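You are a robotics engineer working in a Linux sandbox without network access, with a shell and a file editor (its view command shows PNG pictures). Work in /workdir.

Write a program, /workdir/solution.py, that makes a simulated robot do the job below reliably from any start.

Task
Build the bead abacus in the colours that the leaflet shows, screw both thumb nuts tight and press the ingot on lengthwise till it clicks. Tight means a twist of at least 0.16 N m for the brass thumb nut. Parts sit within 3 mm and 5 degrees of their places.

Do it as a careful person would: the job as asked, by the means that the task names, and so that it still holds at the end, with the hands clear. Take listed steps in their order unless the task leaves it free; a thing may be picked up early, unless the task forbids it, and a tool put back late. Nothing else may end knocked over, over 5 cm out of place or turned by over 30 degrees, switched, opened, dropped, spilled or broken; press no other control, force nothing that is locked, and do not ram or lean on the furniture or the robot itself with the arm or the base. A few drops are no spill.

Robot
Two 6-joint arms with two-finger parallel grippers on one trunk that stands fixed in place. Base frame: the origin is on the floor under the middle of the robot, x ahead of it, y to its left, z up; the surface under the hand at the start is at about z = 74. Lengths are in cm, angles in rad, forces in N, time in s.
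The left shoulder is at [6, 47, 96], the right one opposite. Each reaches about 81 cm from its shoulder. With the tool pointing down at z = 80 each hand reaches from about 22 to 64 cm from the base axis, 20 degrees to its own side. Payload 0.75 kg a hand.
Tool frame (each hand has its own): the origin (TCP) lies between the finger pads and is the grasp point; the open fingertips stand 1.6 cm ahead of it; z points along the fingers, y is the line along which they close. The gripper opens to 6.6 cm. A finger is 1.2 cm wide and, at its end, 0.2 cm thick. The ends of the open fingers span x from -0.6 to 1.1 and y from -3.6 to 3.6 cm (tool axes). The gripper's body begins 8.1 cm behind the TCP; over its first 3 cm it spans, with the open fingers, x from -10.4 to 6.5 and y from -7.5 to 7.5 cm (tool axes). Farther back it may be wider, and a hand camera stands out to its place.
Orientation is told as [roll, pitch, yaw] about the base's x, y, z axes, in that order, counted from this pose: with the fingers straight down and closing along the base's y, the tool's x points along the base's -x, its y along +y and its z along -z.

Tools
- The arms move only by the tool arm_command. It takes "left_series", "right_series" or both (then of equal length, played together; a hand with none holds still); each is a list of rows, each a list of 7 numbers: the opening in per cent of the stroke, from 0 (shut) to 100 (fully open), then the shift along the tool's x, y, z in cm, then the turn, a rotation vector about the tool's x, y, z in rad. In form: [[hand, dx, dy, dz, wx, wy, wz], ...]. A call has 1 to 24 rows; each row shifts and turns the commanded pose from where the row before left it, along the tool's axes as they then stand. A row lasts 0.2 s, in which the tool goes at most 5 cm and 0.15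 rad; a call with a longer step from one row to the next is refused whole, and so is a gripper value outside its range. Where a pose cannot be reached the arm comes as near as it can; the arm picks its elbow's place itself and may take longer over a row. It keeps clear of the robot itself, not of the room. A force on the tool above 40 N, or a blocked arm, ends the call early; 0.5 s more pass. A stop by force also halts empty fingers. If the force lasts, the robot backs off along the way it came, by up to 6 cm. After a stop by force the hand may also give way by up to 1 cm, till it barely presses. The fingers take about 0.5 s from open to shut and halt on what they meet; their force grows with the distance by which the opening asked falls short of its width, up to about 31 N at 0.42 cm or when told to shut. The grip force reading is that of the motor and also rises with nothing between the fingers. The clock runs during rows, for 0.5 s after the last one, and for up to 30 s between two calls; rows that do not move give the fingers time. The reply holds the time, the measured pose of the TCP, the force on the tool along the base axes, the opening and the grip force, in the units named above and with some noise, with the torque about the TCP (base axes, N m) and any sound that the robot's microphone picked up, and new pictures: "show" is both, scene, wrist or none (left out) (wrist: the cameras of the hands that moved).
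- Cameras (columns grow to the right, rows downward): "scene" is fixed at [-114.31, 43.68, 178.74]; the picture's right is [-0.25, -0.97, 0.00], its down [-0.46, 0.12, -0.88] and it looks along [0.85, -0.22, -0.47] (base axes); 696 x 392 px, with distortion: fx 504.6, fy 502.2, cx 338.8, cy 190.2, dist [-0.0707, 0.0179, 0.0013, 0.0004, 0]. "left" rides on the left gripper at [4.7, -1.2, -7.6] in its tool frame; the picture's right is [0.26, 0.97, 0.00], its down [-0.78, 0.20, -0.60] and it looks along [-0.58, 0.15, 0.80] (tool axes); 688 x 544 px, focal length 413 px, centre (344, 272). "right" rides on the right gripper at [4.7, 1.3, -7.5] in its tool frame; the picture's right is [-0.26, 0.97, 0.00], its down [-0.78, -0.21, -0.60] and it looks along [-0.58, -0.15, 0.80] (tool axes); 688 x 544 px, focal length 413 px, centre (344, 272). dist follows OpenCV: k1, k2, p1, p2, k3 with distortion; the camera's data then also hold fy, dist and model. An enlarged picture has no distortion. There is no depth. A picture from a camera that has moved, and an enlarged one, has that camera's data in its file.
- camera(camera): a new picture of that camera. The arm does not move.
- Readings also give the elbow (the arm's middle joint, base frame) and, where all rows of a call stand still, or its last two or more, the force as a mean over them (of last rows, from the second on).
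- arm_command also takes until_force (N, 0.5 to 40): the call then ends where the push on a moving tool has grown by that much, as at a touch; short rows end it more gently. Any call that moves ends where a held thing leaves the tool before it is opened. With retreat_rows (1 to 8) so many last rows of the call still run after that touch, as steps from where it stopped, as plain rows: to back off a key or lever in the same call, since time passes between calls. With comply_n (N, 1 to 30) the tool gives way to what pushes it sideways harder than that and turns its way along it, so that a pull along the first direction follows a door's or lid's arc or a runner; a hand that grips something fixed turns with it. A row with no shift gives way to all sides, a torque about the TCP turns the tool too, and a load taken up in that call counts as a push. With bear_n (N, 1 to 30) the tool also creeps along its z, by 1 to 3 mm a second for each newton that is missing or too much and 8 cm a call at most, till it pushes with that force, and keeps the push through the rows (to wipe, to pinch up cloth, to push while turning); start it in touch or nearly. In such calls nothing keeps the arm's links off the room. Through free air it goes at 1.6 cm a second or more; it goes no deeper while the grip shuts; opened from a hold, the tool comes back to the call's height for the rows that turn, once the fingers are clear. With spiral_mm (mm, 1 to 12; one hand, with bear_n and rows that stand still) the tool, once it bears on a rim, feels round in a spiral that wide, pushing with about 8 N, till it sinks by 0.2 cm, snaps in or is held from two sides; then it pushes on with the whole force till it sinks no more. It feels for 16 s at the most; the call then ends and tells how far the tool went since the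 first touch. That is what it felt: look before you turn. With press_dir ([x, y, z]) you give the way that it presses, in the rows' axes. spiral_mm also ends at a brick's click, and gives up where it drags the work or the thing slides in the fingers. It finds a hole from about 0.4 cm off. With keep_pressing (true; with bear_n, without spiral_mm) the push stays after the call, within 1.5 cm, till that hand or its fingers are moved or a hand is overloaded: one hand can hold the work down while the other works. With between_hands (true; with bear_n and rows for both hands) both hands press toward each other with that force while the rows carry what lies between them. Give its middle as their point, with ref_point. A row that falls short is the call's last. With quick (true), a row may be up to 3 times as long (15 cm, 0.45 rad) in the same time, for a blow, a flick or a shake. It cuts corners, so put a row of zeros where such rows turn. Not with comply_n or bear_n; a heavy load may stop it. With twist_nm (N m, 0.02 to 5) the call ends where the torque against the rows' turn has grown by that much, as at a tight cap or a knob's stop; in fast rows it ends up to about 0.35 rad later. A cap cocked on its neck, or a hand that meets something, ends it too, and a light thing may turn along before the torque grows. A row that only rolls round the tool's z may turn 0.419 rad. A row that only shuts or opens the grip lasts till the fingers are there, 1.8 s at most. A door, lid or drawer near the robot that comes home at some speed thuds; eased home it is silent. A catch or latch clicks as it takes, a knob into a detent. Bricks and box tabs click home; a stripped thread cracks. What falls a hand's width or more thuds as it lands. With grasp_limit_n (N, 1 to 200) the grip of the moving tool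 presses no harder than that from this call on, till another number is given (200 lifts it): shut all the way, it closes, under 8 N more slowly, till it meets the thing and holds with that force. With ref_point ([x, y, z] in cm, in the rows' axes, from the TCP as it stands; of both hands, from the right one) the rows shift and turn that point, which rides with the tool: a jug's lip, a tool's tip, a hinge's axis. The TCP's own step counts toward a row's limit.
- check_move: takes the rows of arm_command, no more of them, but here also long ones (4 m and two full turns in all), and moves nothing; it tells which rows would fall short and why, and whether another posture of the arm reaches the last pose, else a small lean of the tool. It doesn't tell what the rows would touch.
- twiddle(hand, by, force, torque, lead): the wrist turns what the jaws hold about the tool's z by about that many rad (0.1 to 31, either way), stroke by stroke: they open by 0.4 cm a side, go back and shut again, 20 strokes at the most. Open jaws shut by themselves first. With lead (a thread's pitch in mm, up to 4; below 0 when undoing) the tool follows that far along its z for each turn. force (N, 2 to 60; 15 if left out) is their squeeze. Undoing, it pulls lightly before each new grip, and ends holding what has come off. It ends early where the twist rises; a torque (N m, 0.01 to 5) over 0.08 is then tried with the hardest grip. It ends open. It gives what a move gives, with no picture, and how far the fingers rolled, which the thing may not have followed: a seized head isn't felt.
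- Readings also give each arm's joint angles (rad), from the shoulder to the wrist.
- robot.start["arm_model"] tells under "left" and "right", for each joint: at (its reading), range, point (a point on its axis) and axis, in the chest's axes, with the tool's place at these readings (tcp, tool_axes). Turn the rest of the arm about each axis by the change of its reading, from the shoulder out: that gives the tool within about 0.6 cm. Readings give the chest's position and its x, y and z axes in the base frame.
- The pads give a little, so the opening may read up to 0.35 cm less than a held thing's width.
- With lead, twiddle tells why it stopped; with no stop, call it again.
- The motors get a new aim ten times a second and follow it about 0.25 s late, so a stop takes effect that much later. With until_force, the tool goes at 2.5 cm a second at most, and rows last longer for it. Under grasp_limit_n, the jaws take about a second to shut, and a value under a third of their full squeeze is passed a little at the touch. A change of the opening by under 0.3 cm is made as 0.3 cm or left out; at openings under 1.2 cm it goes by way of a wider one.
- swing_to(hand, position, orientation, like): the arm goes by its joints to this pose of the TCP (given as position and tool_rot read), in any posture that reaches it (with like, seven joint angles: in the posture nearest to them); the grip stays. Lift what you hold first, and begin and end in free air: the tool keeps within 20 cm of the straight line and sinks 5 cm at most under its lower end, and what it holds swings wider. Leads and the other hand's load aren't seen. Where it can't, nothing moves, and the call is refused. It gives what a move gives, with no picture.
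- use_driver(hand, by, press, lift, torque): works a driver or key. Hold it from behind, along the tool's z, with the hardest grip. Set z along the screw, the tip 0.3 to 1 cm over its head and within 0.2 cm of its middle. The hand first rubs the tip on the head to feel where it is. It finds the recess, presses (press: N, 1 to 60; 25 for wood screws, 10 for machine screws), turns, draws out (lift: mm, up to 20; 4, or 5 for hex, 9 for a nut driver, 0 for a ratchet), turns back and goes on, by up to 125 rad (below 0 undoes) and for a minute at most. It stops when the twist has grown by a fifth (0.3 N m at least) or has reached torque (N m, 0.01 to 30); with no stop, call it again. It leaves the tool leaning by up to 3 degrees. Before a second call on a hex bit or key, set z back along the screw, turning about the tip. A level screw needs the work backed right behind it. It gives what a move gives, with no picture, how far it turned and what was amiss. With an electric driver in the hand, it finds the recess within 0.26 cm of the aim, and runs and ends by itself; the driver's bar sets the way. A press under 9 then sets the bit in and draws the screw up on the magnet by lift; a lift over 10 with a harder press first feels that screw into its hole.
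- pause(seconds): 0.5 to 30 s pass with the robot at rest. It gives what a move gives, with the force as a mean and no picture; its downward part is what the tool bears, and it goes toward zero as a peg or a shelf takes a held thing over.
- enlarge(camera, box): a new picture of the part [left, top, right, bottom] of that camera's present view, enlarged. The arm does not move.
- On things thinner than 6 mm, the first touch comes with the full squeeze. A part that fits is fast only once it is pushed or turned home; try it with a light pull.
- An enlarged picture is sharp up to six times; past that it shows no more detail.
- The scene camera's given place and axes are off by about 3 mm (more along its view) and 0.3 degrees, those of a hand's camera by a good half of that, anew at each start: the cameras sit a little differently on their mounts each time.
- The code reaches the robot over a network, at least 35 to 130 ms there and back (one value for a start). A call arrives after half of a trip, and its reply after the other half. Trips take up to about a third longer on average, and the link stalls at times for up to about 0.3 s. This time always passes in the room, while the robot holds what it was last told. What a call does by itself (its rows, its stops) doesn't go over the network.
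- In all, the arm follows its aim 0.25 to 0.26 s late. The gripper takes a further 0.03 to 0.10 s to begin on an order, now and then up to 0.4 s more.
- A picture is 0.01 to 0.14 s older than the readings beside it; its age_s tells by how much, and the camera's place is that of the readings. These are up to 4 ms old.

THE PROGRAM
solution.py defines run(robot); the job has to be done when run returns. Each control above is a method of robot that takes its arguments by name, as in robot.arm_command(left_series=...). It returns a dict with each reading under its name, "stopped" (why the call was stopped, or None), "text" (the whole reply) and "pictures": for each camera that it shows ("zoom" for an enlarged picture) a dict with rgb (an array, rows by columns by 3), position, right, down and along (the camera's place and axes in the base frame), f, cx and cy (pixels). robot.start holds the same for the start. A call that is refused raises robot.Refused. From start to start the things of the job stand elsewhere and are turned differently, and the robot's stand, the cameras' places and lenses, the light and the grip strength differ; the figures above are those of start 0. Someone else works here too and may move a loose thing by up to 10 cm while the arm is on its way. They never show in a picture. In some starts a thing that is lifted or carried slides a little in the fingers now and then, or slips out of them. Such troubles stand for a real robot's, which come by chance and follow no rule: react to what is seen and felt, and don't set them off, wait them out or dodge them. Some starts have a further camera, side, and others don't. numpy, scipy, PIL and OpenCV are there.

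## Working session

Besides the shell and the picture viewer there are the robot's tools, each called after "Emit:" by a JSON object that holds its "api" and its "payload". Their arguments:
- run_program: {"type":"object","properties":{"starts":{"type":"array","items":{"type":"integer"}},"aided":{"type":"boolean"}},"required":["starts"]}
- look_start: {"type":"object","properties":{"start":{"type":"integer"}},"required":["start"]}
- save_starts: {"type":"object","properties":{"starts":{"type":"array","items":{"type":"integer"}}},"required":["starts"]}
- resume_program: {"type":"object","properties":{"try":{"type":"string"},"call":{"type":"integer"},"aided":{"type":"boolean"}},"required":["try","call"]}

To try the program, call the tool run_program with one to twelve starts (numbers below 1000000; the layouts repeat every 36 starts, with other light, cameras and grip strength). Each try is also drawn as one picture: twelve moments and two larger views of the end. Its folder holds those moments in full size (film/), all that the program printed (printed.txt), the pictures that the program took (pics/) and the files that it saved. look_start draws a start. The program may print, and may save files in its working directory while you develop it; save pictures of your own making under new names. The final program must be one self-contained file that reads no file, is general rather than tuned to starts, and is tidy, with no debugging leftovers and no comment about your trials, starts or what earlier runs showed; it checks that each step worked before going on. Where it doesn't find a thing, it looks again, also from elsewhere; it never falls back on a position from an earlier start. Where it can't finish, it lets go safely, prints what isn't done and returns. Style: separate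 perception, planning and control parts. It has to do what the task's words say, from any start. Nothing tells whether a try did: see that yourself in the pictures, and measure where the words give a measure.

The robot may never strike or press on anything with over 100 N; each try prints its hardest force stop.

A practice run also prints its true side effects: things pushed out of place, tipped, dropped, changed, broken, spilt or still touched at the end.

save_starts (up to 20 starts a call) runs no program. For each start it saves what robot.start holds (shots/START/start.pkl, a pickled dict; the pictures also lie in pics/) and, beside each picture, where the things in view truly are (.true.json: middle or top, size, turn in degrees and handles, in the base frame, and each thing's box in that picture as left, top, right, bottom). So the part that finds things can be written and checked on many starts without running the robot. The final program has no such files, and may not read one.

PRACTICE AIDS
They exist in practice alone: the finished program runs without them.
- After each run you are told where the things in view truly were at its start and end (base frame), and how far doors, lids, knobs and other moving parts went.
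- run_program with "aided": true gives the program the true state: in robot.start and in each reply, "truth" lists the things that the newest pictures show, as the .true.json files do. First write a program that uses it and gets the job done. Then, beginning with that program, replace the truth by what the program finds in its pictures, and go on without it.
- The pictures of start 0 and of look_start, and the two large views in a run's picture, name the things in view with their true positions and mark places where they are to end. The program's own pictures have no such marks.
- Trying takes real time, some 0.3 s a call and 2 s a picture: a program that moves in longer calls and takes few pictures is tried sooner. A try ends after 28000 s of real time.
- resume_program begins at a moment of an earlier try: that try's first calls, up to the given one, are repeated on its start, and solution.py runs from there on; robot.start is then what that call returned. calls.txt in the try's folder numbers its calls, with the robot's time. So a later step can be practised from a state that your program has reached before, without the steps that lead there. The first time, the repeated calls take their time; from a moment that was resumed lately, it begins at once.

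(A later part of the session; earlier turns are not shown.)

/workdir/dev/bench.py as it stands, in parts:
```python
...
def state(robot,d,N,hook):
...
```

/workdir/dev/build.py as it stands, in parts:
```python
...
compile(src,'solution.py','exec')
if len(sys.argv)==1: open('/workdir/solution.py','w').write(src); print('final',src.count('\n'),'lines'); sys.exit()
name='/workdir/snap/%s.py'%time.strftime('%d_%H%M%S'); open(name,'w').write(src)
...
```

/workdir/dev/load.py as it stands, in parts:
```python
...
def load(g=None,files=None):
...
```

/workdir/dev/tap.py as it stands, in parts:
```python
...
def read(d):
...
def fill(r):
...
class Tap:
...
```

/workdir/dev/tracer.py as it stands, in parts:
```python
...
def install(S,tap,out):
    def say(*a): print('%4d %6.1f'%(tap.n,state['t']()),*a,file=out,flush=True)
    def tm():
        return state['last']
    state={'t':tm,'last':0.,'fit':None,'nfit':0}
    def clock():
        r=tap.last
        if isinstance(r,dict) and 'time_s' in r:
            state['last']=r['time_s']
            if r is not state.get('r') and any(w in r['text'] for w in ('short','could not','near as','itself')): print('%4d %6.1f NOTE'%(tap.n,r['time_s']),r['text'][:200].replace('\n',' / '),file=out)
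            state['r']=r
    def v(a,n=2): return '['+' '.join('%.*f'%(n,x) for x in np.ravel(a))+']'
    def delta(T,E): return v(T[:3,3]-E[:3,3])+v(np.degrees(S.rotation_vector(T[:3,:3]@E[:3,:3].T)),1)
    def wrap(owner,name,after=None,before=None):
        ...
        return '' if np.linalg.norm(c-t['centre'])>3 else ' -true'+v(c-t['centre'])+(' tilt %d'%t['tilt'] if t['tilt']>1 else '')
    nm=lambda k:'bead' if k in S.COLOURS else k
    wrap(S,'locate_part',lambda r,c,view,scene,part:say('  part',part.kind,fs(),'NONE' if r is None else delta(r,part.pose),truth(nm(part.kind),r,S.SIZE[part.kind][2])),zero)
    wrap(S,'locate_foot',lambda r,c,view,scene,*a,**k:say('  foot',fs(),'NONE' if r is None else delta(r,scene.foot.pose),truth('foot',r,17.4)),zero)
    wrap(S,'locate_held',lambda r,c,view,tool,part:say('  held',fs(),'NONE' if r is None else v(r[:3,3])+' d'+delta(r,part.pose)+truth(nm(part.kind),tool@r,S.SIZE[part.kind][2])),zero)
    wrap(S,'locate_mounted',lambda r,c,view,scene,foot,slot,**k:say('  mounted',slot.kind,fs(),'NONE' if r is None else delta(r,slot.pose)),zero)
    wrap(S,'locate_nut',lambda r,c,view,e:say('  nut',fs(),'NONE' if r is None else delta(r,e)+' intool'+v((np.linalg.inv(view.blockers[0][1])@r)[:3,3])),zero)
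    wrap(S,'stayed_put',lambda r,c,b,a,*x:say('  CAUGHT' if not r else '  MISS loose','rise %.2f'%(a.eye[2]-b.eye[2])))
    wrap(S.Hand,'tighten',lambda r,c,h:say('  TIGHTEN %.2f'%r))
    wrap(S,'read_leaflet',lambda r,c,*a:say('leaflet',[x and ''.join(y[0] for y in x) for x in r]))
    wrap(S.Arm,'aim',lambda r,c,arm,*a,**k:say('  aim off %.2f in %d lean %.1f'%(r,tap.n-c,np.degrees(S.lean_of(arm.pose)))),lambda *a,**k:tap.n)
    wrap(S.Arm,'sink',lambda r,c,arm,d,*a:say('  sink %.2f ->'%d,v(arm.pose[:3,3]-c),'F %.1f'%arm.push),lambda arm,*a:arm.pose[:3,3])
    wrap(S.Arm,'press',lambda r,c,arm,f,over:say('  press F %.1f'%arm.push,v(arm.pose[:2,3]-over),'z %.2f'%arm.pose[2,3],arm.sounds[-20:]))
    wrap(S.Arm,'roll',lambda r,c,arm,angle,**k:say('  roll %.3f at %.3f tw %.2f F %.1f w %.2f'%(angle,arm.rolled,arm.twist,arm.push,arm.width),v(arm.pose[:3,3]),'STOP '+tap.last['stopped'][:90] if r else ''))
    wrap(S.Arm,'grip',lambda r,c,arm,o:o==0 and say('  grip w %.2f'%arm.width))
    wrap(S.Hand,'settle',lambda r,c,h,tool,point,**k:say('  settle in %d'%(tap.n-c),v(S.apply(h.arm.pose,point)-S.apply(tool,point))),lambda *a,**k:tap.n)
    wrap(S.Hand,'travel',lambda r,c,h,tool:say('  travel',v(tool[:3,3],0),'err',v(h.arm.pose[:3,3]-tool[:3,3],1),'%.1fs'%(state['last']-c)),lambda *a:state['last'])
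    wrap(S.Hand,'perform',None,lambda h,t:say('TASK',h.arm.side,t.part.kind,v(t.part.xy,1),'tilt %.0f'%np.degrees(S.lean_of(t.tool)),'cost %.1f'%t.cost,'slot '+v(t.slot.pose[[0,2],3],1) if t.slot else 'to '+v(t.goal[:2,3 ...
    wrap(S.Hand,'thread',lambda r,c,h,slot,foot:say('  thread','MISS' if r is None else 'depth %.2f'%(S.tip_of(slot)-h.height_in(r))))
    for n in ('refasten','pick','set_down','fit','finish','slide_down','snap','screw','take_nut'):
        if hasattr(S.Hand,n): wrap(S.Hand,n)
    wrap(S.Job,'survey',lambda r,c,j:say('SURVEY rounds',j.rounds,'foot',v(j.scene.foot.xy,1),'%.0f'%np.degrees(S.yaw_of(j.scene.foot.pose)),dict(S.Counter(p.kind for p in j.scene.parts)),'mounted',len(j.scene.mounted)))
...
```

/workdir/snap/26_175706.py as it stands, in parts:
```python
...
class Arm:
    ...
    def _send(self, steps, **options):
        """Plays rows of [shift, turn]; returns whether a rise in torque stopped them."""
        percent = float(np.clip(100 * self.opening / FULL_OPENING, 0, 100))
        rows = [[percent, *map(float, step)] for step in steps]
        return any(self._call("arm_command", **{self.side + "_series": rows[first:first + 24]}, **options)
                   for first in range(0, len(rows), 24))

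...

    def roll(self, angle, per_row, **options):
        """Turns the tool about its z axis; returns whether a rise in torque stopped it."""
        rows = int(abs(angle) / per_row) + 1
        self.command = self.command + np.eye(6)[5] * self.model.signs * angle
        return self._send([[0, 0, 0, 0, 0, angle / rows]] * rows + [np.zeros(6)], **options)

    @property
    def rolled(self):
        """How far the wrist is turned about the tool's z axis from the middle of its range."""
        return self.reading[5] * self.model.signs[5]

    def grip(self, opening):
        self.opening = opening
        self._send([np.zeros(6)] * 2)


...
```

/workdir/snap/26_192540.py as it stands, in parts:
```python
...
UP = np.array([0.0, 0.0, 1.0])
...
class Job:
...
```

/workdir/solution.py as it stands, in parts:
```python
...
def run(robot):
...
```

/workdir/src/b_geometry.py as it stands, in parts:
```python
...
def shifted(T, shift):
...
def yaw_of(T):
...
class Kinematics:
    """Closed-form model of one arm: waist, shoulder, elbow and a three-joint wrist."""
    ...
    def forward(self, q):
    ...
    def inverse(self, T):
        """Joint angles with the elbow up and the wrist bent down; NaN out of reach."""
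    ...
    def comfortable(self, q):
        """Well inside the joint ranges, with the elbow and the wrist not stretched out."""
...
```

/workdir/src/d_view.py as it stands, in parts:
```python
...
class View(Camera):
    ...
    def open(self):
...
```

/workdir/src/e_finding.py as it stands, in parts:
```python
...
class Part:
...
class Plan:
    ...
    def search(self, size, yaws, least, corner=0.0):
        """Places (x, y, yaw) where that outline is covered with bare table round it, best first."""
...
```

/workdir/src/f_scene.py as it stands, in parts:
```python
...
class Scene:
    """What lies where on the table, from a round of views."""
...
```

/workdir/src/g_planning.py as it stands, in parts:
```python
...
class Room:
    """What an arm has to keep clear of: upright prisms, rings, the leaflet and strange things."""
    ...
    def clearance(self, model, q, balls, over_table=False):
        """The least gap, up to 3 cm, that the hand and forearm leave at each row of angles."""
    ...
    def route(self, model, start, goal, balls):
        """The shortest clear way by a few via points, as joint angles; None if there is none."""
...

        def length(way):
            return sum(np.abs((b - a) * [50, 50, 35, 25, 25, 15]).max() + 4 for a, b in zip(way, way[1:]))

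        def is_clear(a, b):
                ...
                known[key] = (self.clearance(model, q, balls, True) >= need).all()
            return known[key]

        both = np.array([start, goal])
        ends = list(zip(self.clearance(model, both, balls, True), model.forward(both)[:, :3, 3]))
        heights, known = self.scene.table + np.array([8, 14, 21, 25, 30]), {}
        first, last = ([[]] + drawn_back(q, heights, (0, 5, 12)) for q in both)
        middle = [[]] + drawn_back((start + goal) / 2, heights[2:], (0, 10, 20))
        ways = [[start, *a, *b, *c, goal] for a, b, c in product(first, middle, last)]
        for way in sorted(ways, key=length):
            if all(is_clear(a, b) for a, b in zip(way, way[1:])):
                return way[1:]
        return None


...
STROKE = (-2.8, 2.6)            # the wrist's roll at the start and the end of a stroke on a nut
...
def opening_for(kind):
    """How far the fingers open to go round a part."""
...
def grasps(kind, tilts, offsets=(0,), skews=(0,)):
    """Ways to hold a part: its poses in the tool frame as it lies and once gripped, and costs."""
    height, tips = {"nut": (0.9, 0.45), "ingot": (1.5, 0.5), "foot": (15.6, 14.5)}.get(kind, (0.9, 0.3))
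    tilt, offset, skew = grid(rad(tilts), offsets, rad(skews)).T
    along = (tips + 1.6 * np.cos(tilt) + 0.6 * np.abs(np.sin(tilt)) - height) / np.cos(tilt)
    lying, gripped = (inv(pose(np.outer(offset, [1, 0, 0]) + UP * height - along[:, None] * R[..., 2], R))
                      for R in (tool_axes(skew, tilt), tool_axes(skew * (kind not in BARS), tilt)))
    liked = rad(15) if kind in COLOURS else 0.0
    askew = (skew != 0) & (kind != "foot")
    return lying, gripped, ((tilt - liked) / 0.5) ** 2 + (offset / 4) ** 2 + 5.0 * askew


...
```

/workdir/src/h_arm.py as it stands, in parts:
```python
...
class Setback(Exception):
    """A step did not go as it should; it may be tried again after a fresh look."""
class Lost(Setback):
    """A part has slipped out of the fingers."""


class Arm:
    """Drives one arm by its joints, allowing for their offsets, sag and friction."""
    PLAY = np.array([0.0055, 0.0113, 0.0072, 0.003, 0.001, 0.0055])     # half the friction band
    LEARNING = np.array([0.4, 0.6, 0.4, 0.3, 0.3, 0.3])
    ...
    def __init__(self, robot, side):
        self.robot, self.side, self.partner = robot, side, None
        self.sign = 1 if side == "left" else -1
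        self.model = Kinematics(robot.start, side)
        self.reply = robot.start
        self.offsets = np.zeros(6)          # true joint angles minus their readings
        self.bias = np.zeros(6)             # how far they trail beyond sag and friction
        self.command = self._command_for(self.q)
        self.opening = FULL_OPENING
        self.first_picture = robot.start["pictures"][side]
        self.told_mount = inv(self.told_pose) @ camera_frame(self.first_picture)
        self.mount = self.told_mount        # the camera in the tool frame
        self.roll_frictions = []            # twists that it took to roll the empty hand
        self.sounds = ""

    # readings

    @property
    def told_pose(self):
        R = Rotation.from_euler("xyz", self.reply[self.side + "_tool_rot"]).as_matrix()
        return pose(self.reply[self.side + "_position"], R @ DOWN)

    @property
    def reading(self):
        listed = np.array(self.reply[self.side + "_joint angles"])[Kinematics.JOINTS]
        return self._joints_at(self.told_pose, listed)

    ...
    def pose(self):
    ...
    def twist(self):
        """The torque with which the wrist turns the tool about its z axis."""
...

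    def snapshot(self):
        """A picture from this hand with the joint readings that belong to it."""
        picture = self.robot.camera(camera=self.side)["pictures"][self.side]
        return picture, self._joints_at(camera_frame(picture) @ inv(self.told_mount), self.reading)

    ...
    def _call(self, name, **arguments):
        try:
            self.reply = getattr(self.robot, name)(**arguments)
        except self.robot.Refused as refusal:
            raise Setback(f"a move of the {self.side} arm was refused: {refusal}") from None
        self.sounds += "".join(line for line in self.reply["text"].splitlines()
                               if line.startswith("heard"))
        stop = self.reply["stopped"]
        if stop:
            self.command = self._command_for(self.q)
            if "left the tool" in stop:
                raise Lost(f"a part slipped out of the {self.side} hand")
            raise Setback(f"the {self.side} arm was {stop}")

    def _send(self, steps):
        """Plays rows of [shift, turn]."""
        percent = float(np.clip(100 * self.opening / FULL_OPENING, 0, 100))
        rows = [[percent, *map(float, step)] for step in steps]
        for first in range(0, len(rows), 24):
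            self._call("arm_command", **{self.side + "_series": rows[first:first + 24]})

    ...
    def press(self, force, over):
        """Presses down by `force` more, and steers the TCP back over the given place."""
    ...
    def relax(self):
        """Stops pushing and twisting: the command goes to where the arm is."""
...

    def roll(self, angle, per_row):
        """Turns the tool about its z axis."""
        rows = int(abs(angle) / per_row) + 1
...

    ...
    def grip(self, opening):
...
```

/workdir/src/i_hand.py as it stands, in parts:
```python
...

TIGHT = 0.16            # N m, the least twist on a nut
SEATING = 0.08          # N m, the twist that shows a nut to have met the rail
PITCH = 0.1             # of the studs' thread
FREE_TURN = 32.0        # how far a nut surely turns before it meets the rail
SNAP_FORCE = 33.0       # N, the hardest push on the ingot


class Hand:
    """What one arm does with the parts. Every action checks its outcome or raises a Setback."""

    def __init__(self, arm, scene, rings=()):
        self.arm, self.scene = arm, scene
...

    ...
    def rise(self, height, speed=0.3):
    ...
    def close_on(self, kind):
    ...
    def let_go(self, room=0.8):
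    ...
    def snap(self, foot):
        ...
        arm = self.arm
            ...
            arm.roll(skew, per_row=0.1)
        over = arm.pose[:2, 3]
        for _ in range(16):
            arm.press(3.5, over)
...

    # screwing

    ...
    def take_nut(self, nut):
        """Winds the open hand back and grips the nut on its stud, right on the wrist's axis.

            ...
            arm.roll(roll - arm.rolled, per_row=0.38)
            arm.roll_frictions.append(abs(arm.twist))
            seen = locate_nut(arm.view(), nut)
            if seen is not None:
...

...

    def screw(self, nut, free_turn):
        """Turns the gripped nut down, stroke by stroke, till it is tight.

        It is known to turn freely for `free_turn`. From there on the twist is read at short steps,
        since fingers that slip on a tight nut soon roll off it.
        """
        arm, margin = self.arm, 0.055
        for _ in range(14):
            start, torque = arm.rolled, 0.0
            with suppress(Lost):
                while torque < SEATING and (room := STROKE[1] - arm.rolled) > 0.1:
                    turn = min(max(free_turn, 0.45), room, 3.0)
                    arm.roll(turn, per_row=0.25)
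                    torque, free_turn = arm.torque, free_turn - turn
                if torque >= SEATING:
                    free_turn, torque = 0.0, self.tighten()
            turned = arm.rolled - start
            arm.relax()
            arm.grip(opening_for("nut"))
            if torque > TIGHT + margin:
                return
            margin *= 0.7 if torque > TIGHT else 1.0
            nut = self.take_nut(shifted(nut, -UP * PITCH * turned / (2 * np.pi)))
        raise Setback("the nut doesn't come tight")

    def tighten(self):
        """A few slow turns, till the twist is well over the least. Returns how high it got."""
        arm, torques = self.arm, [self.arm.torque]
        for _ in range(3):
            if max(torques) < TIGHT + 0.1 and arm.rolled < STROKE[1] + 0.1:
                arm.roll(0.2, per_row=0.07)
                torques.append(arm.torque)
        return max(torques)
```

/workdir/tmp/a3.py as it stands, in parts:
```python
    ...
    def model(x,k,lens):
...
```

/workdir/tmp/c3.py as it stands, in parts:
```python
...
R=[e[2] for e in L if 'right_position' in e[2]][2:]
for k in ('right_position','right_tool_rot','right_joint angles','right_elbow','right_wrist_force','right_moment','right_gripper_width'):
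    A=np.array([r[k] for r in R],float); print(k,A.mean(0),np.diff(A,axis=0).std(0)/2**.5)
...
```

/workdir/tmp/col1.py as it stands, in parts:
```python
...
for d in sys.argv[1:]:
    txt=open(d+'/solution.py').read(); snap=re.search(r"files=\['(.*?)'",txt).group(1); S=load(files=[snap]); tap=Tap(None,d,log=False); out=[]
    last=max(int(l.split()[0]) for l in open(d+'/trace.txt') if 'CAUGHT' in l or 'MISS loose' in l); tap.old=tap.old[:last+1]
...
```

```bash
cd /workdir && python3 - <<'E'
import sys,glob; sys.path.insert(0,'/workdir/dev')
from tap import *
L=read('runs/018_start3'); out=[]
for n in range(590,730):
    name,k,r=L[n]
    if isinstance(r,str): continue
    s=k.get('right_series')
    if not s or s[0][0]>1: continue
    turn=sum(x[6] for x in s); T=r.get('truth',[]); f=[t for t in T if 'foot' in t['name']]; p=np.array(r['right_position']); u=[t for t in T if 'nut' in t['name'] and np.linalg.norm(t['centre']-p)<3]
    if abs(turn)>.1: out.append('%d:%.2f/%s/z%s/%.2f'%(n,turn,'%d'%((f[0]['yaw']-u[0]['yaw'])%360) if u and f else '?',u[0]['centre'][2] if u else '',r['right_moment'][2]))
print(' '.join(out))
E
python3 tmp/t3.py 023_start3 '.' 276 296 | cut -c1-150;  python3 tmp/t3.py 023_start3 '.' 330 338 | cut -c1-150; python3 tmp/t3.py 023_start3 '.' 505 542 | cut -c1-150
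```

```text
607:-1.94/261/z93.9/-0.05 608:-2.08/142/z99.4/-0.05 615:1.80/?/z/0.13 616:1.80/?/z/0.11 617:1.44/?/z/0.07 627:1.80/167/z92.2/0.12 628:1.80/270/z92.2/0.09 629:1.80/12/z92.2/0.04 637:1.80/115/z92.1/0.04 638:1.80/218/z92.1/0.07 639:1.80/321/z92.0/0.06 647:1.80/65/z92.0/0.12 648:1.80/168/z92.0/0.06 649:1.80/271/z92.0/0.08 657:1.80/14/z91.9/0.07 658:1.80/116/z91.9/0.06 659:1.80/220/z91.9/0.08 666:1.80/322/z91.8/0.04 667:1.80/65/z91.8/0.07 668:1.80/168/z91.8/0.09 676:1.80/267/z91.8/0.07 677:1.80/9/z91.7/0.07 678:1.80/111/z91.7/0.08 690:1.80/152/z91.7/-0.29 725:1.80/161/z91.7/-0.17
 281 travel [30 45 104] err [-0.3 -0.3 0.1] 4.3s | F[28.7, 1.7] y75 t0
 281 TASK right nut [38.0 0.0] tilt 0 cost 4.0 slot [-8.3 16.6] | 
 282 travel [38 0 82] err [0.0 0.0 0.3] 4.3s | 
 283 part nut sup 0.59 n 54 x9 [0.31 -0.05 0.00][0.0 -0.0 -0.0] -true[0.11 -0.15 0.00] | 
 285 settle in 1 [-0.12 -0.18 -0.20] | 
 286 aim off 0.07 in 1 lean 0.1 | 
 287 grip w 2.20 | 
 288 held sup 0.81 n 57 [-0.12 -0.02 1.86] d[-0.20 -0.02 0.01][-0.0 -0.8 0.0] -true[0.28 -0.22 -0.01 | 
 289 !!!! SETBACK in travel : the right arm has no clear way | 
 291 travel [38 -0 80] err [0.1 0.2 0.6] 1.3s | 
 292 !!!! SETBACK in set_down : a part slipped out of the right hand | 
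 295 travel [30 -45 104] err [-0.2 0.0 -0.4] 4.4s | 
 330 settle in 2 [0.04 -0.18 0.03] | F[28.7, 1.7] y75 t0 N91.7/243
 332 aim off 0.09 in 2 lean 0.2 | 
 333 grip w 2.20 | 
 334 held sup 0.89 n 56 [-0.29 -0.10 1.79] d[-0.14 -0.10 0.03][-0.1 0.2 -0.0] -true[0.31 -0.22 -0.03 | 
 335 !!!! SETBACK in travel : the right arm has no clear way | 
 337 travel [39 0 80] err [-0.0 0.1 0.4] 1.3s | 
 505 settle in 3 [0.13 -0.03 0.12] | F[28.7, 1.0] y77 t0 N91.7/224 N91.7/243
 505 aim off 0.14 in 0 lean 20.3 | 
 506 grip w 2.52 | 
 507 held sup 0.82 n 106 [0.59 0.04 2.25] d[-0.01 0.04 0.02][0.1 -0.0 -1.6] -true[0.01 -0.14 0.01] | 
 509 travel [44 6 80] err [-0.2 0.3 -0.2] 4.4s | 
 513 TASK left ingot [44.0 6.0] tilt 0 cost 0.0 slot [0.0 16.6] | 
 514 travel [44 6 82] err [0.1 0.1 0.1] 1.8s | 
 515 part ingot sup 0.68 n 78 x9 [-0.01 0.33 0.01][0.0 0.0 0.2] | F[28.7, 1.0] y77 t0 N91.7/224
 517 settle in 1 [-0.12 -0.01 -0.03] | 
 517 aim off 0.12 in 0 lean 0.2 | 
 518 grip w 2.40 | 
 519 held sup 0.95 n 82 [0.03 -0.00 1.86] d[0.03 -0.00 -0.17][-0.1 -0.9 -2.0] -true[-0.19 -0.02 0.18 | F[28.7, 1.0] y77 t0 N91.7/224 N91.7/243
 521 travel [26 2 95] err [0.1 -0.0 0.1] 3.4s | 
 522 held sup 0.99 n 82 [0.06 -0.02 1.85] d[0.03 -0.02 -0.02][-0.0 -0.1 0.1] -true[-0.17 0.27 0.33] | 
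 522 foot sup 0.84 n 224 [-0.42 0.06 0.16][-0.1 -0.1 -0.2] -true[-0.18 0.02 0.16] | 
 524 settle in 1 [0.14 -0.14 0.22] | 
 525 held sup 1.00 n 82 [0.09 -0.01 1.81] d[0.02 0.01 -0.04][0.0 0.5 -0.2] -true[-0.15 0.20 0.37] | 
 527 aim off 0.05 in 2 lean 0.9 | 
 528 sink 1.41 -> [0.06 0.15 -1.10] F 2.7 | 
 529 held sup 1.00 n 82 [0.09 -0.04 1.78] d[-0.00 -0.03 -0.02][-0.1 0.5 -0.1] -true[-0.15 0.20 0.30] | 
 529 thread depth 0.46 | 
 530 press F 8.6 [0.00 0.02] z 92.80 | 
 531 press F 10.6 [-0.01 0.02] z 92.75 | 
 532 press F 13.5 [-0.04 0.01] z 92.65 | 
 533 press F 15.1 [-0.06 0.01] z 92.36 | 
 534 press F 17.5 [-0.05 0.01] z 92.34 | 
 535 press F 19.7 [-0.05 0.00] z 92.34 | 
 536 press F 25.9 [-0.04 0.00] z 92.33 | 
 537 press F 25.7 [-0.04 0.00] z 92.33 | 
 538 press F 31.4 [-0.04 0.00] z 92.32 | 
 539 press F 33.0 [-0.04 0.00] z 92.32 | F[28.7, 0.9] y77 t0 N91.7/224 N91.7/243
 540 press F 37.3 [-0.03 0.00] z 92.31 | 
 540 !!!! SETBACK in snap : the ingot doesn't click | 
```

```bash
cd /workdir && for d in 021_start11 021_start12 021_start4 022_start2 022_start9 023_start2 023_start6 023_start11 023_start3; do echo "== $d"; awk '/TASK.*ingot.*slot/{f=1;printf "\n  "} /TASK.*to /{f=0} f&&/grip w/{printf "w%s ",$5} f&&/ held /{h=$10} f&&/thread depth/{printf "heldz %s depth %s: ",h,$5} f&&/ press /{printf "%s/%s%s ",$5,$9,($11?"SNAP":"")} f&&/SETBACK/{printf "SETBACK"}' runs/$d/trace.txt; echo; done 2>&1 | grep -v '^ *$' | cut -c1-260; python3 tmp/t3.py 023_start3 'TASK|part ingot|held|grip|mounted|SEEN|SURVEY|thread' 540 880 | cut -c1-130
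```

```text
== 021_start11
  w2.49 heldz 2.33] depth 0.58: 6.9/92.84 9.8/92.83 13.3/92.82 18.8/92.71SNAP 
== 021_start12
  w2.49 heldz 2.12] depth 0.49: 6.4/92.91 9.5/92.81 13.2/92.79 17.5/92.74 19.0/92.56SNAP 
== 021_start4
== 022_start2
  w2.48 heldz 2.08] depth 0.52: 8.0/92.65 10.8/92.63 14.8/92.58 17.6/92.57 21.0/92.47SNAP 
== 022_start9
  SETBACK
  w2.50 heldz 2.32] depth 0.64: 8.2/92.86 11.9/92.86 14.8/92.85 17.7/92.84 20.1/92.77SNAP 
== 023_start2
  w2.50 heldz 2.19] depth 0.55: 10.7/92.71 13.6/92.70 16.2/92.69 20.0/92.61SNAP 
== 023_start6
  w2.38 heldz 1.89] depth 0.57: 5.5/92.58 10.4/92.56 13.7/92.46 16.2/92.37 16.7/92.11SNAP 
== 023_start11
  w2.52 heldz 2.05] depth 0.45: 6.1/92.69 10.7/92.59 11.4/92.55SNAP 
== 023_start3
  w2.40 heldz 1.78] depth 0.46: 8.6/92.80 10.6/92.75 13.5/92.65 15.1/92.36 17.5/92.34 19.7/92.34 25.9/92.33 25.7/92.33 31.4/92.32 33.0/92.32 37.3/92.31 SETBACKw2.33 4.4/92.68 8.5/92.67 11.4/92.66 15.4/92.61 16.8/92.36 20.5/92.35 23.2/92.35 28.2/92.35 29.6/92.3
 604 SURVEY rounds 6 foot [28.7 0.8] 77 {'beam': 1, 'red': 5, 'white': 3, 'green': 4, 'yellow': 3} m | F[28.7, 0.9] y77 t0 N91.7/2
 606 mounted ingot sup 0.91 n 67 [0.06 -0.04 0.10][-0.0 -0.0 2.4] | 
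 606 SEEN 1 of 1 seated 1 | 
 608 part ingot sup 0.72 n 76 x9 [0.09 -0.00 0.03][-0.0 -0.0 -1.8] -true[-0.13 0.01 0.03] | F[28.7, 0.9] y77 t0 N91.7/224
 611 grip w 2.33 | 
 612 held sup 0.96 n 80 [0.11 -0.03 1.66] d[0.08 -0.03 -0.29][-0.2 -0.9 -0.9] -true[-0.21 0.21 0.32] | 
 688 SURVEY rounds 8 foot [28.6 0.7] 76 {'beam': 1, 'green': 4, 'red': 5, 'yellow': 3, 'white': 3} m | F[28.7, 0.9] y77 t0
 690 mounted ingot sup 0.81 n 67 [0.04 -0.04 0.13][-0.0 0.0 3.0] | F[28.7, 0.9] y77 t0 N91.7/224
 690 SEEN 1 of 1 seated 1 | 
 692 part ingot sup 0.78 n 78 x5 [0.07 0.05 0.02][-0.0 -0.0 -2.8] -true[-0.06 0.13 0.05] | 
 695 grip w 2.38 | 
 696 held sup 0.98 n 82 [0.16 -0.03 1.82] d[0.08 -0.03 -0.26][-0.2 -0.8 -0.7] -true[-0.21 0.24 0.31] | 
 769 SURVEY rounds 10 foot [28.6 0.8] 76 {'beam': 1, 'white': 3, 'red': 5, 'green': 4, 'yellow': 3}  | F[28.7, 1.0] y77 t0
 771 mounted ingot sup 0.80 n 66 [0.05 -0.02 0.12][-0.0 0.0 4.2] | F[28.7, 1.0] y77 t0 N91.7/224 N91.7/243
 771 SEEN 1 of 1 seated 1 | 
 773 part ingot sup 0.74 n 76 x9 [0.07 0.04 0.01][-0.0 0.0 -2.5] -true[-0.08 0.05 0.03] | F[28.7, 1.0] y77 t0 N91.7/224
 776 grip w 2.33 | 
 777 held sup 0.96 n 82 [0.19 0.01 1.67] d[0.09 0.01 -0.28][-0.0 -0.5 0.0] -true[-0.13 0.17 0.32] | 
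 852 SURVEY rounds 12 foot [28.7 0.7] 76 {'beam': 1, 'red': 5, 'white': 3, 'green': 4, 'yellow': 3}  | F[28.7, 1.0] y77 t0 N91.7/2
 854 mounted ingot sup 0.85 n 67 [0.06 -0.03 0.13][-0.0 0.0 3.2] | 
 854 SEEN 1 of 1 seated 1 | 
 856 part ingot sup 0.87 n 77 [0.09 0.06 0.02][-0.0 0.0 -2.8] -true[-0.09 0.16 0.06] | F[28.7, 1.0] y77 t0 N91.7/224
 859 grip w 2.45 | 
 860 held sup 0.98 n 85 [0.16 -0.01 1.94] d[0.08 -0.01 -0.26][-0.2 -0.6 -0.6] -true[-0.12 0.26 0.32] | 
 870 mounted ingot sup 0.86 n 66 [0.02 0.01 0.07][-0.0 0.0 2.7] | F[28.7, 1.0] y77 t0 N91.7/224 N91.7/242
 870 SEEN 1 of 1 seated 1 | 
 872 mounted ingot sup 0.83 n 66 [0.03 0.01 0.07][-0.0 0.0 3.0] | 
 872 SEEN 1 of 1 seated 1 | 
```

```bash
cd /workdir && cat > dev/stopat.py <<'E'
"""dev: replay a logged try with its own snapshot up to call n and hand back the live objects"""
import sys,re; sys.path.insert(0,'/workdir/dev')
from load import *; from tap import *
def replay(d,upto,hook=None):
    txt=open(d+'/solution.py').read(); snap=re.search(r"files=\['(.*?)'",txt).group(1); S=load(files=[snap]); tap=Tap(None,d,upto,log=False); jobs=[]
    skip=int(re.search(r'steps_done=(\d+)',txt).group(1)); init=S.Job.__init__
    def skipping(j,r): init(j,r); j.steps_done=skip; jobs.append(j)
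    S.Job.__init__=skipping
    m=re.search(r"if '(tmp/.*?)'",txt)
    if m: exec(open('/workdir/'+m.group(1)).read(),dict(S=S,tap=tap,out=open('/dev/null','w')))
    if hook: hook(S,tap)
    try: S.run(tap)
    except End as e: print(e)
    return S,tap,jobs[0]
def freeze(sc): return dict({k:v for k,v in sc.__dict__.items() if k not in('foot','parts','mounted')},foot=sc.foot.pose,parts=[(p.kind,p.pose) for p in sc.parts],mounted=[(p.kind,p.pose) for p in sc.mounted])
def thaw(S,d):
    sc=S.Scene.__new__(S.Scene); sc.__dict__.update(d); sc.foot=S.Part('foot',d['foot']); sc.mounted=[S.Part(*p) for p in d['mounted']]; sc.parts=[S.Part(*p) for p in d['parts']]; return sc
E
cat > tmp/r1.py <<'E'
import sys; sys.path.insert(0,'/workdir/dev')
from stopat import *
got=[]
def hook(S,tap):
    f=S.Room.route
    def g(room,model,a,b,balls):
        r=f(room,model,a,b,balls)
        if r is None: got.append((freeze(room.scene),'left' if model.shoulder[1]>0 else 'right',a,b,balls))
        return r
    S.Room.route=g
S,tap,job=replay('runs/023_start3',336,hook); pickle.dump(got,open('tmp/noway.pkl','wb')); print(len(got))
for n in (289,290,291,292): e=tap.old[n]; print(n,e[0],np.round(e[1]['right_series'],2).sum(0),e[2]['right_position'],e[2]['right_gripper_width'],e[2]['right_wrist_force'],e[2]['stopped'])
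E
OMP_NUM_THREADS=1 python3 tmp/r1.py; cat > tmp/r2.py <<'E'
import sys; sys.path.insert(0,'/workdir/dev')
from stopat import *; S=load(globals())
start=fill(read('runs/023_start3')[0][2])
for d,side,a,b,balls in pickle.load(open('tmp/noway.pkl','rb')):
    sc=thaw(S,d); m=Kinematics(start,side); room=Room(sc)
    print('from',m.forward(a)[:3,3],a,'to',m.forward(b)[:3,3],b,'gaps',room.clearance(m,np.array([a,b]),balls,True),'foot',sc.foot.xy,np.degrees(yaw_of(sc.foot.pose)))
    T=m.forward(a); hs=np.arange(0,26,2.); q=m.inverse(shifted(T,hs[:,None]*UP)); print(room.clearance(m,q,balls,True),m.comfortable(q))
    print(room.route(m,a,b,balls))
E
OMP_NUM_THREADS=1 python3 tmp/r2.py
```

```text
Setback: a part slipped out of the right hand
log ended
2
289 arm_command [ 0.   -0.06  0.04 -1.98  0.    0.    0.  ] [38.42, 0.19, 81.7] 2.2 [0.2, 0.5, -4.4] None
290 arm_command [ 0.    0.28 -0.74  3.35  0.03  0.    0.  ] [38.31, 0.44, 80.58] 2.2 [0.1, 0.9, 1.2] None
291 arm_command [ 0.   -0.04 -0.13  3.    0.    0.    0.  ] [38.39, 0.25, 77.95] 0.0 [-4.0, -6.6, -0.2] stopped in row 7 (right hand): the held thing left the tool; the commanded pose is now the measured one
292 arm_command [24.24  0.    0.    0.    0.    0.    0.  ] [38.51, 0.41, 77.94] 0.8 [2.1, 3.9, -0.4] None
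from [38.55 -0.1  79.56] [ 0.97  0.99  0.86 -0.    1.3   1.49] to [27.91 -1.61 96.76] [ 1.13  0.53  1.11 -0.02  1.5  -1.76] gaps [1.54 3.  ] foot [28.66  1.63] 75.52313515378965
[1.54 1.54 1.78 2.82 3.   3.   3.   3.   3.    nan  nan  nan  nan] [ True  True  True  True  True  True  True False False False False False False]
None
from [38.38 -0.02 79.21] [0.97 1.   0.85 0.01 1.31 0.7 ] to [27.93 -1.84 96.69] [ 1.12  0.53  1.11 -0.    1.5  -1.75] gaps [1.03 3.  ] foot [28.57  1.51] 74.43191500289937
[1.03 1.03 1.2  2.26 3.   3.   3.   3.   3.    nan  nan  nan  nan] [ True  True  True  True  True  True  True False False False False False False]
None/workdir/src/e_finding.py:85: RuntimeWarning: invalid value encountered in cast
  index = np.rint((np.asarray(xy) - cls.XY[0, 0]) / cls.CELL).astype(int)
```

```bash
cd /workdir && python3 - <<'E'
import sys,glob,re; sys.path.insert(0,'/workdir/dev')
from tap import *
from collections import Counter
C=Counter()
for d in glob.glob('runs/01[6-9]_*')+glob.glob('runs/02*'):
    try: L=read(d)
    except Exception: continue
    for n,(name,k,r) in enumerate(L):
        if isinstance(r,str): C['REF '+re.sub(r'[\d.]+','#',r)[:150]]+=1
        elif r.get('stopped'):
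            C[re.sub(r'left hand|right hand','H',re.sub(r'[\d.]+','#',r['stopped']))]+=1
            if 'left the tool' in r['stopped']:
                h='left' if 'left hand' in r['stopped'] else 'right'; print(d[5:],n,r[h+'_position'],'turn %.1f'%sum(x[6] for x in k[h+'_series']))
for k,v in C.most_common(): print(v,k)
E
```

```text
018_start7 673 [27.91, -9.35, 91.89] turn -0.0
018_start10 437 [36.23, 15.71, 79.85] turn 0.0
018_start10 478 [36.18, 15.2, 79.67] turn -0.0
018_start10 766 [28.36, -9.5, 92.77] turn 1.8
018_start10 1017 [29.3, 8.01, 92.17] turn 0.0
018_start5 760 [27.47, -8.78, 92.37] turn 1.8
019_start3 753 [27.82, -7.42, 92.77] turn -0.0
021_start12 462 [28.45, -7.5, 92.63] turn 2.8
021_start12 474 [28.3, -7.66, 92.46] turn 2.8
021_start12 507 [27.75, -7.29, 92.74] turn 2.8
021_start12 519 [27.68, -6.98, 92.46] turn 0.8
021_start6 231 [26.82, -9.53, 92.52] turn 2.8
021_start6 243 [26.8, -9.14, 92.45] turn 0.8
021_start6 255 [26.69, -8.8, 92.49] turn 0.8
021_start6 620 [25.93, -11.16, 92.66] turn 0.8
021_start6 664 [26.08, -11.22, 92.97] turn 0.8
021_start6 686 [26.65, -11.64, 92.74] turn 2.8
023_start11 283 [28.12, 9.67, 92.31] turn 0.8
023_start11 431 [27.76, -8.24, 93.29] turn 0.8
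021_start2 556 [25.95, -9.28, 92.79] turn 2.8
021_start2 569 [25.67, -9.0, 92.72] turn 2.8
021_start2 595 [25.26, -8.71, 92.36] turn 2.8
021_start2 691 [24.12, -8.52, 92.31] turn 2.8
021_start2 807 [22.6, -8.34, 92.81] turn 0.8
023_start3 291 [38.39, 0.25, 77.95] turn 0.0
023_start3 484 [25.68, -6.47, 93.18] turn 0.8
023_start6 260 [25.62, -8.07, 92.9] turn 0.8
023_start6 400 [28.25, 9.9, 92.6] turn -0.0
022_start9 419 [26.91, -7.91, 93.02] turn 0.2
021_start4 624 [28.33, -7.37, 92.71] turn 2.8
021_start4 718 [27.62, -4.85, 93.05] turn 0.8
021_start4 729 [28.08, -4.69, 93.19] turn 2.8
021_start4 902 [28.15, -2.87, 93.3] turn 2.8
101 stopped in row # (H): the torque grew by the amount asked; the commanded pose is now the measured one
33 stopped in row # (H): the held thing left the tool; the commanded pose is now the measured one
4 stopped in row # (H): the force on the tool passed its limit at # N (the readings are from after the stop); the commanded pose is now the measured one
```

```bash
cd /workdir && cat > dev/ed.py <<'E'
def sub(f,a,b):
    f='/workdir/'+f; s=open(f).read(); assert s.count(a)==1,(f,a,s.count(a)); open(f,'w').write(s.replace(a,b))
def cut(f,a,b,new):
    """replaces from the text a up to (not including) the text b; b=None: to the end"""
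    f='/workdir/'+f; s=open(f).read(); assert s.count(a)==1,(f,a,s.count(a)); i=s.index(a); j=s.index(b,i) if b else len(s); open(f,'w').write(s[:i]+new+s[j:])
E
python3 - <<'E'
import sys; sys.path.insert(0,'/workdir/dev')
from ed import *
A,H,G='src/h_arm.py','src/i_hand.py','src/g_planning.py'
sub(A,'''    """A part has slipped out of the fingers."""
''','''    """A part has slipped out of the fingers."""


class Resisted(Setback):
    """A turn has ended at the twist that was asked for."""
''')
sub(A,'''            raise Setback(f"the {self.side} arm was {stop}")

    def _send(self, steps):''','''            raise (Resisted if "torque grew" in stop else Setback)(f"the {self.side} arm was {stop}")

    def _send(self, steps, **options):''')
sub(A,'''rows[first:first + 24]})''','''rows[first:first + 24]}, **options)''')
cut(A,'    def roll(self','    @property\n    def rolled','''    def roll(self, angle, per_row, **options):
        """Turns the tool about its z axis."""
        rows = int(abs(angle) / per_row) + 1
        self.command = self.command + np.eye(6)[5] * self.model.signs * angle
        self._send([[0, 0, 0, 0, 0, angle / rows]] * rows + [np.zeros(6)], **options)

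    def twist_up(self, angle, torque):
        """Turns slowly, by `angle` at the most. Returns whether the twist rose to `torque`."""
        try:
            self.roll(angle, per_row=0.05, twist_nm=torque)
        except Resisted:
            return True
        return False

''')
cut(A,'    @property\n    def twist(self)','    def snapshot','')
sub(A,'''        self.roll_frictions = []            # twists that it took to roll the empty hand
''','')
sub(H,'''            arm.roll_frictions.append(abs(arm.twist))
''','')
cut(H,'TIGHT = 0.16','\n\nclass Hand','''TIGHT = 0.16            # N m, the least twist on a nut
PITCH = 0.1             # of the studs' thread
FREE_TURN = 35.0        # how far a nut surely turns before it meets the rail
SNAP_FORCE = 28.0       # N, the hardest push on the ingot
''')
cut(H,'    def screw(self',None,'''    def screw(self, nut, free_turn):
        """Turns the gripped nut down, stroke by stroke, till it is tight.

        It is known to turn freely for `free_turn`; from there on the twist is watched.
        """
        arm, margin = self.arm, 0.05
        for _ in range(14):
            start, tight = arm.rolled, False
            with suppress(Lost):
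                if free_turn > 0:
                    arm.roll(min(free_turn, STROKE[1] - start), per_row=0.25)
                else:
                    tight = self.tighten(TIGHT + margin)
            turned = arm.rolled - start
            arm.relax()
            arm.grip(opening_for("nut"))
            if tight:
                return
            if free_turn <= 0 and arm.rolled < STROKE[1] - 0.4:
                margin *= 0.75              # the fingers slipped short of that twist
            free_turn -= turned + 0.05
            nut = self.take_nut(shifted(nut, -UP * PITCH * turned / (2 * np.pi)))
        raise Setback("the nut doesn't come tight")

    def tighten(self, torque):
        """Turns on till the twist reaches `torque` twice running, the stroke ends or the fingers slip."""
        arm, width, stops = self.arm, self.arm.width, 0
        while stops < 2 and arm.rolled < STROKE[1] - 0.3 and arm.width > min(width, 2.2) - 0.1:
            stops = stops + 1 if arm.twist_up(0.6, torque) else 0
        return stops == 2
''')
cut(H,'        over = arm.pose[:2, 3]\n        for _ in range(16)','    # screwing','''        for _ in range(3):
            over = arm.pose[:2, 3]
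            for _ in range(12):
                arm.press(3.5, over)
                if "snap" in arm.sounds or "click" in arm.sounds:
                    return
                if arm.push > SNAP_FORCE:
                    break
            self.let_go()                   # the fingers may have slid down on to the rail
            self.rise(0.5)
            self.close_on("ingot")
        raise Setback("the ingot doesn't click")

''')
sub(G,'"ingot": (1.5, 0.5)','"ingot": (1.5, 0.75)')
sub(G,'''        ways = [[start, *a, *b, *c, goal] for a, b, c in product(first, middle, last)]
        for way in sorted(ways, key=length):
            if all(is_clear(a, b) for a, b in zip(way, way[1:])):
                return way[1:]
        return None
''','''        for vias in ((first, middle, last), (raised(start), middle, last + raised(goal))):
            for way in sorted(([start, *a, *b, *c, goal] for a, b, c in product(*vias)), key=length):
                if all(is_clear(a, b) for a, b in zip(way, way[1:])):
                    return way[1:]
        return None
''')
sub(G,'''        def length(way):
''','''        def raised(q):
            """The shoulder alone lifts the hand, which leans it but is never out of reach."""
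            return [[q - lift * np.eye(6)[1]] for lift in (0.15, 0.3, 0.45, 0.6)]

        def length(way):
''')
T='dev/tracer.py'
sub(T,"wrap(S.Hand,'tighten',lambda r,c,h:say('  TIGHTEN %.2f'%r))","wrap(S.Hand,'tighten',lambda r,c,h,t:say('  TIGHTEN %.3f'%t,r,'CUM %.2f'%state['cum']))\n    def tw(r,c,arm,*a): state['cum']+=(arm.rolled-c) if r else 0; say('  twist',r,'cum %.2f w %.2f'%(state['cum'],arm.width))\n    wrap(S.Arm,'twist_up',tw,lambda arm,*a:arm.rolled); wrap(S.Hand,'start_nut',None,lambda *a,**k:state.update(cum=0))")
sub(T,"""say('  roll %.3f at %.3f tw %.2f F %.1f w %.2f'%(angle,arm.rolled,arm.twist,arm.push,arm.width),v(arm.pose[:3,3]),'STOP '+tap.last['stopped'][:90] if r else ''))""","""(state.update(cum=state['cum']+(angle if arm.opening==0 else 0)),say('  roll %.3f at %.3f tw %.2f F %.1f w %.2f'%(angle,arm.rolled,arm.reply[arm.side+'_moment'][2],arm.push,arm.width),v(arm.pose[:3,3]))))""")
sub(T,"'nfit':0}","'nfit':0,'cum':0}")
E
OMP_NUM_THREADS=1 python3 tmp/r2.py 2>&1 | tail -4; for s in 2 6; do python3 tmp/t3.py 023_start$s 'held|foot|aim|sink|CAUGHT|MISS|roll 0.7' $([ $s = 2 ] && echo 178 212 || echo 131 161) | cut -c1-125; done
```

```text
None
from [38.38 -0.02 79.21] [0.97 1.   0.85 0.01 1.31 0.7 ] to [27.93 -1.84 96.69] [ 1.12  0.53  1.11 -0.    1.5  -1.75] gaps [1.03 3.  ] foot [28.57  1.51] 74.43191500289937
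[1.03 1.03 1.2  2.26 3.   3.   3.   3.   3.    nan  nan  nan  nan] [ True  True  True  True  True  True  True False False False False False False]
None
 179 held sup 0.79 n 57 x3 [-0.03 -0.13 2.38] d[0.07 -0.15 0.12][-0.1 1.5 -0.0] | F[26.9, -0.2] y-100 t0
 179 foot sup 0.91 n 516 [0.11 0.11 -0.17][0.1 -0.2 -0.2] -true[0.29 0.24 -0.17] | 
 182 held sup 0.83 n 58 [0.06 -0.16 2.28] d[0.09 -0.04 -0.10][-0.0 0.9 -0.0] | 
 182 foot sup 0.83 n 473 [0.07 0.06 -0.17][0.2 -0.2 -0.1] -true[0.30 0.26 -0.17] | 
 186 aim off 0.05 in 4 lean 0.5 | 
 187 sink 1.31 -> [0.05 0.00 -0.77] F 6.4 | 
 188 roll 0.700 at -1.203 tw 0.10 F 7.6 w 2.27 [25.68 -8.35 93.40] | 
 189 sink -0.70 -> [0.10 0.03 0.74] F -1.4 | 
 191 sink -1.00 -> [0.00 0.06 0.95] F -0.7 | 
 192 MISS loose rise 0.91 | 
 193 thread MISS | 
 195 held sup 0.84 n 57 [-0.09 -0.08 2.34] d[-0.15 0.08 0.06][0.1 0.1 0.0] | 
 195 foot sup 0.93 n 421 [0.00 -0.13 -0.24][-0.0 -0.3 0.4] -true[0.22 0.11 -0.24] | 
 198 held sup 0.81 n 58 [-0.10 -0.03 2.32] d[-0.00 0.05 -0.01][0.1 0.5 -0.0] | 
 198 foot sup 0.89 n 364 [0.06 0.04 -0.11][-0.1 -0.3 -0.1] -true[0.21 0.17 -0.11] | 
 202 aim off 0.08 in 4 lean 1.5 | 
 203 sink 0.85 -> [0.01 -0.08 -0.52] F 5.1 | F[26.8, -0.2] y-100 t0
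 204 roll 0.700 at 1.706 tw 0.08 F 4.2 w 2.27 [25.68 -8.24 93.30] | F[26.9, -0.2] y-100 t0
 205 sink -0.70 -> [-0.12 -0.01 0.13] F -6.8 | F[26.8, -0.3] y-100 t0
 207 sink -1.00 -> [-0.02 0.03 0.53] F -5.3 | F[26.8, -0.5] y-99 t2
 208 sink -1.20 -> [-0.10 -0.06 0.45] F -7.7 | F[26.8, -0.8] y-99 t4
 209 CAUGHT rise 1.04 | 
 210 sink 1.41 -> [0.45 -0.21 -1.08] F 4.1 | F[27.0, -0.4] y-99 t0
 212 foot sup 0.93 n 214 [0.23 -0.59 0.09][-0.4 0.0 0.2] -true[0.31 -0.14 0.09] | 
 133 held sup 0.83 n 52 [-0.27 0.08 2.02] d[-0.07 0.11 0.02][0.2 -0.1 -0.0] | F[27.0, 0.3] y-89 t0
 133 foot sup 0.89 n 499 [-0.12 -0.11 -0.11][-0.1 0.1 0.1] -true[0.01 -0.23 -0.11] | 
 136 held sup 0.90 n 52 [-0.26 0.11 1.98] d[0.01 0.03 -0.03][0.1 0.3 0.0] | 
 136 foot sup 0.82 n 464 [-0.03 -0.06 -0.01][-0.2 0.3 -0.1] -true[0.04 -0.24 -0.01] | 
 138 aim off 0.03 in 2 lean 0.5 | 
 139 sink 1.36 -> [0.07 -0.02 -0.93] F 5.5 | 
 140 roll 0.700 at -1.399 tw 0.06 F 4.9 w 2.16 [27.42 -8.13 93.22] | 
 141 sink -0.70 -> [-0.04 -0.01 0.60] F -0.8 | 
 143 sink -1.00 -> [-0.03 -0.08 1.06] F -1.8 | 
 144 MISS loose rise 0.97 | 
 145 thread MISS | 
 147 held sup 0.85 n 52 [-0.24 -0.06 2.00] d[0.02 -0.18 0.02][-0.1 -1.0 -0.0] | 
 147 foot sup 0.94 n 408 [0.01 0.05 -0.09][-0.2 -0.1 0.1] -true[0.08 -0.13 -0.09] | 
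 150 held sup 0.90 n 52 [-0.20 -0.06 1.98] d[0.04 0.00 -0.02][0.1 -0.3 0.1] | 
 150 foot sup 0.90 n 341 [0.03 -0.08 -0.11][-0.3 -0.0 0.0] -true[0.09 -0.13 -0.11] | 
 150 aim off 0.03 in 0 lean 1.1 | 
 151 sink 1.36 -> [0.06 -0.14 -0.94] F 6.6 | 
 152 roll 0.700 at 1.477 tw 0.06 F 7.0 w 2.16 [27.02 -8.13 93.12] | 
 153 sink -0.70 -> [-0.07 -0.06 0.06] F -6.9 | F[27.0, 0.2] y-89 t0
 155 sink -1.00 -> [-0.03 -0.06 0.17] F -5.6 | F[27.0, 0.0] y-89 t1
 156 sink -1.20 -> [0.02 0.01 0.42] F -6.3 | F[27.0, -0.2] y-89 t2
 157 sink -1.40 -> [-0.02 -0.07 0.46] F -6.6 | F[27.1, -0.4] y-89 t4
 158 CAUGHT rise 1.05 | 
 159 sink 1.41 -> [0.56 -0.44 -1.03] F 4.2 | F[27.3, -0.4] y-89 t0
 161 foot sup 0.93 n 166 x29 [0.07 -1.20 0.05][-0.4 0.3 0.8] -true[-0.19 -0.51 0.05] | F[27.4, -0.4] y-88 t0
```

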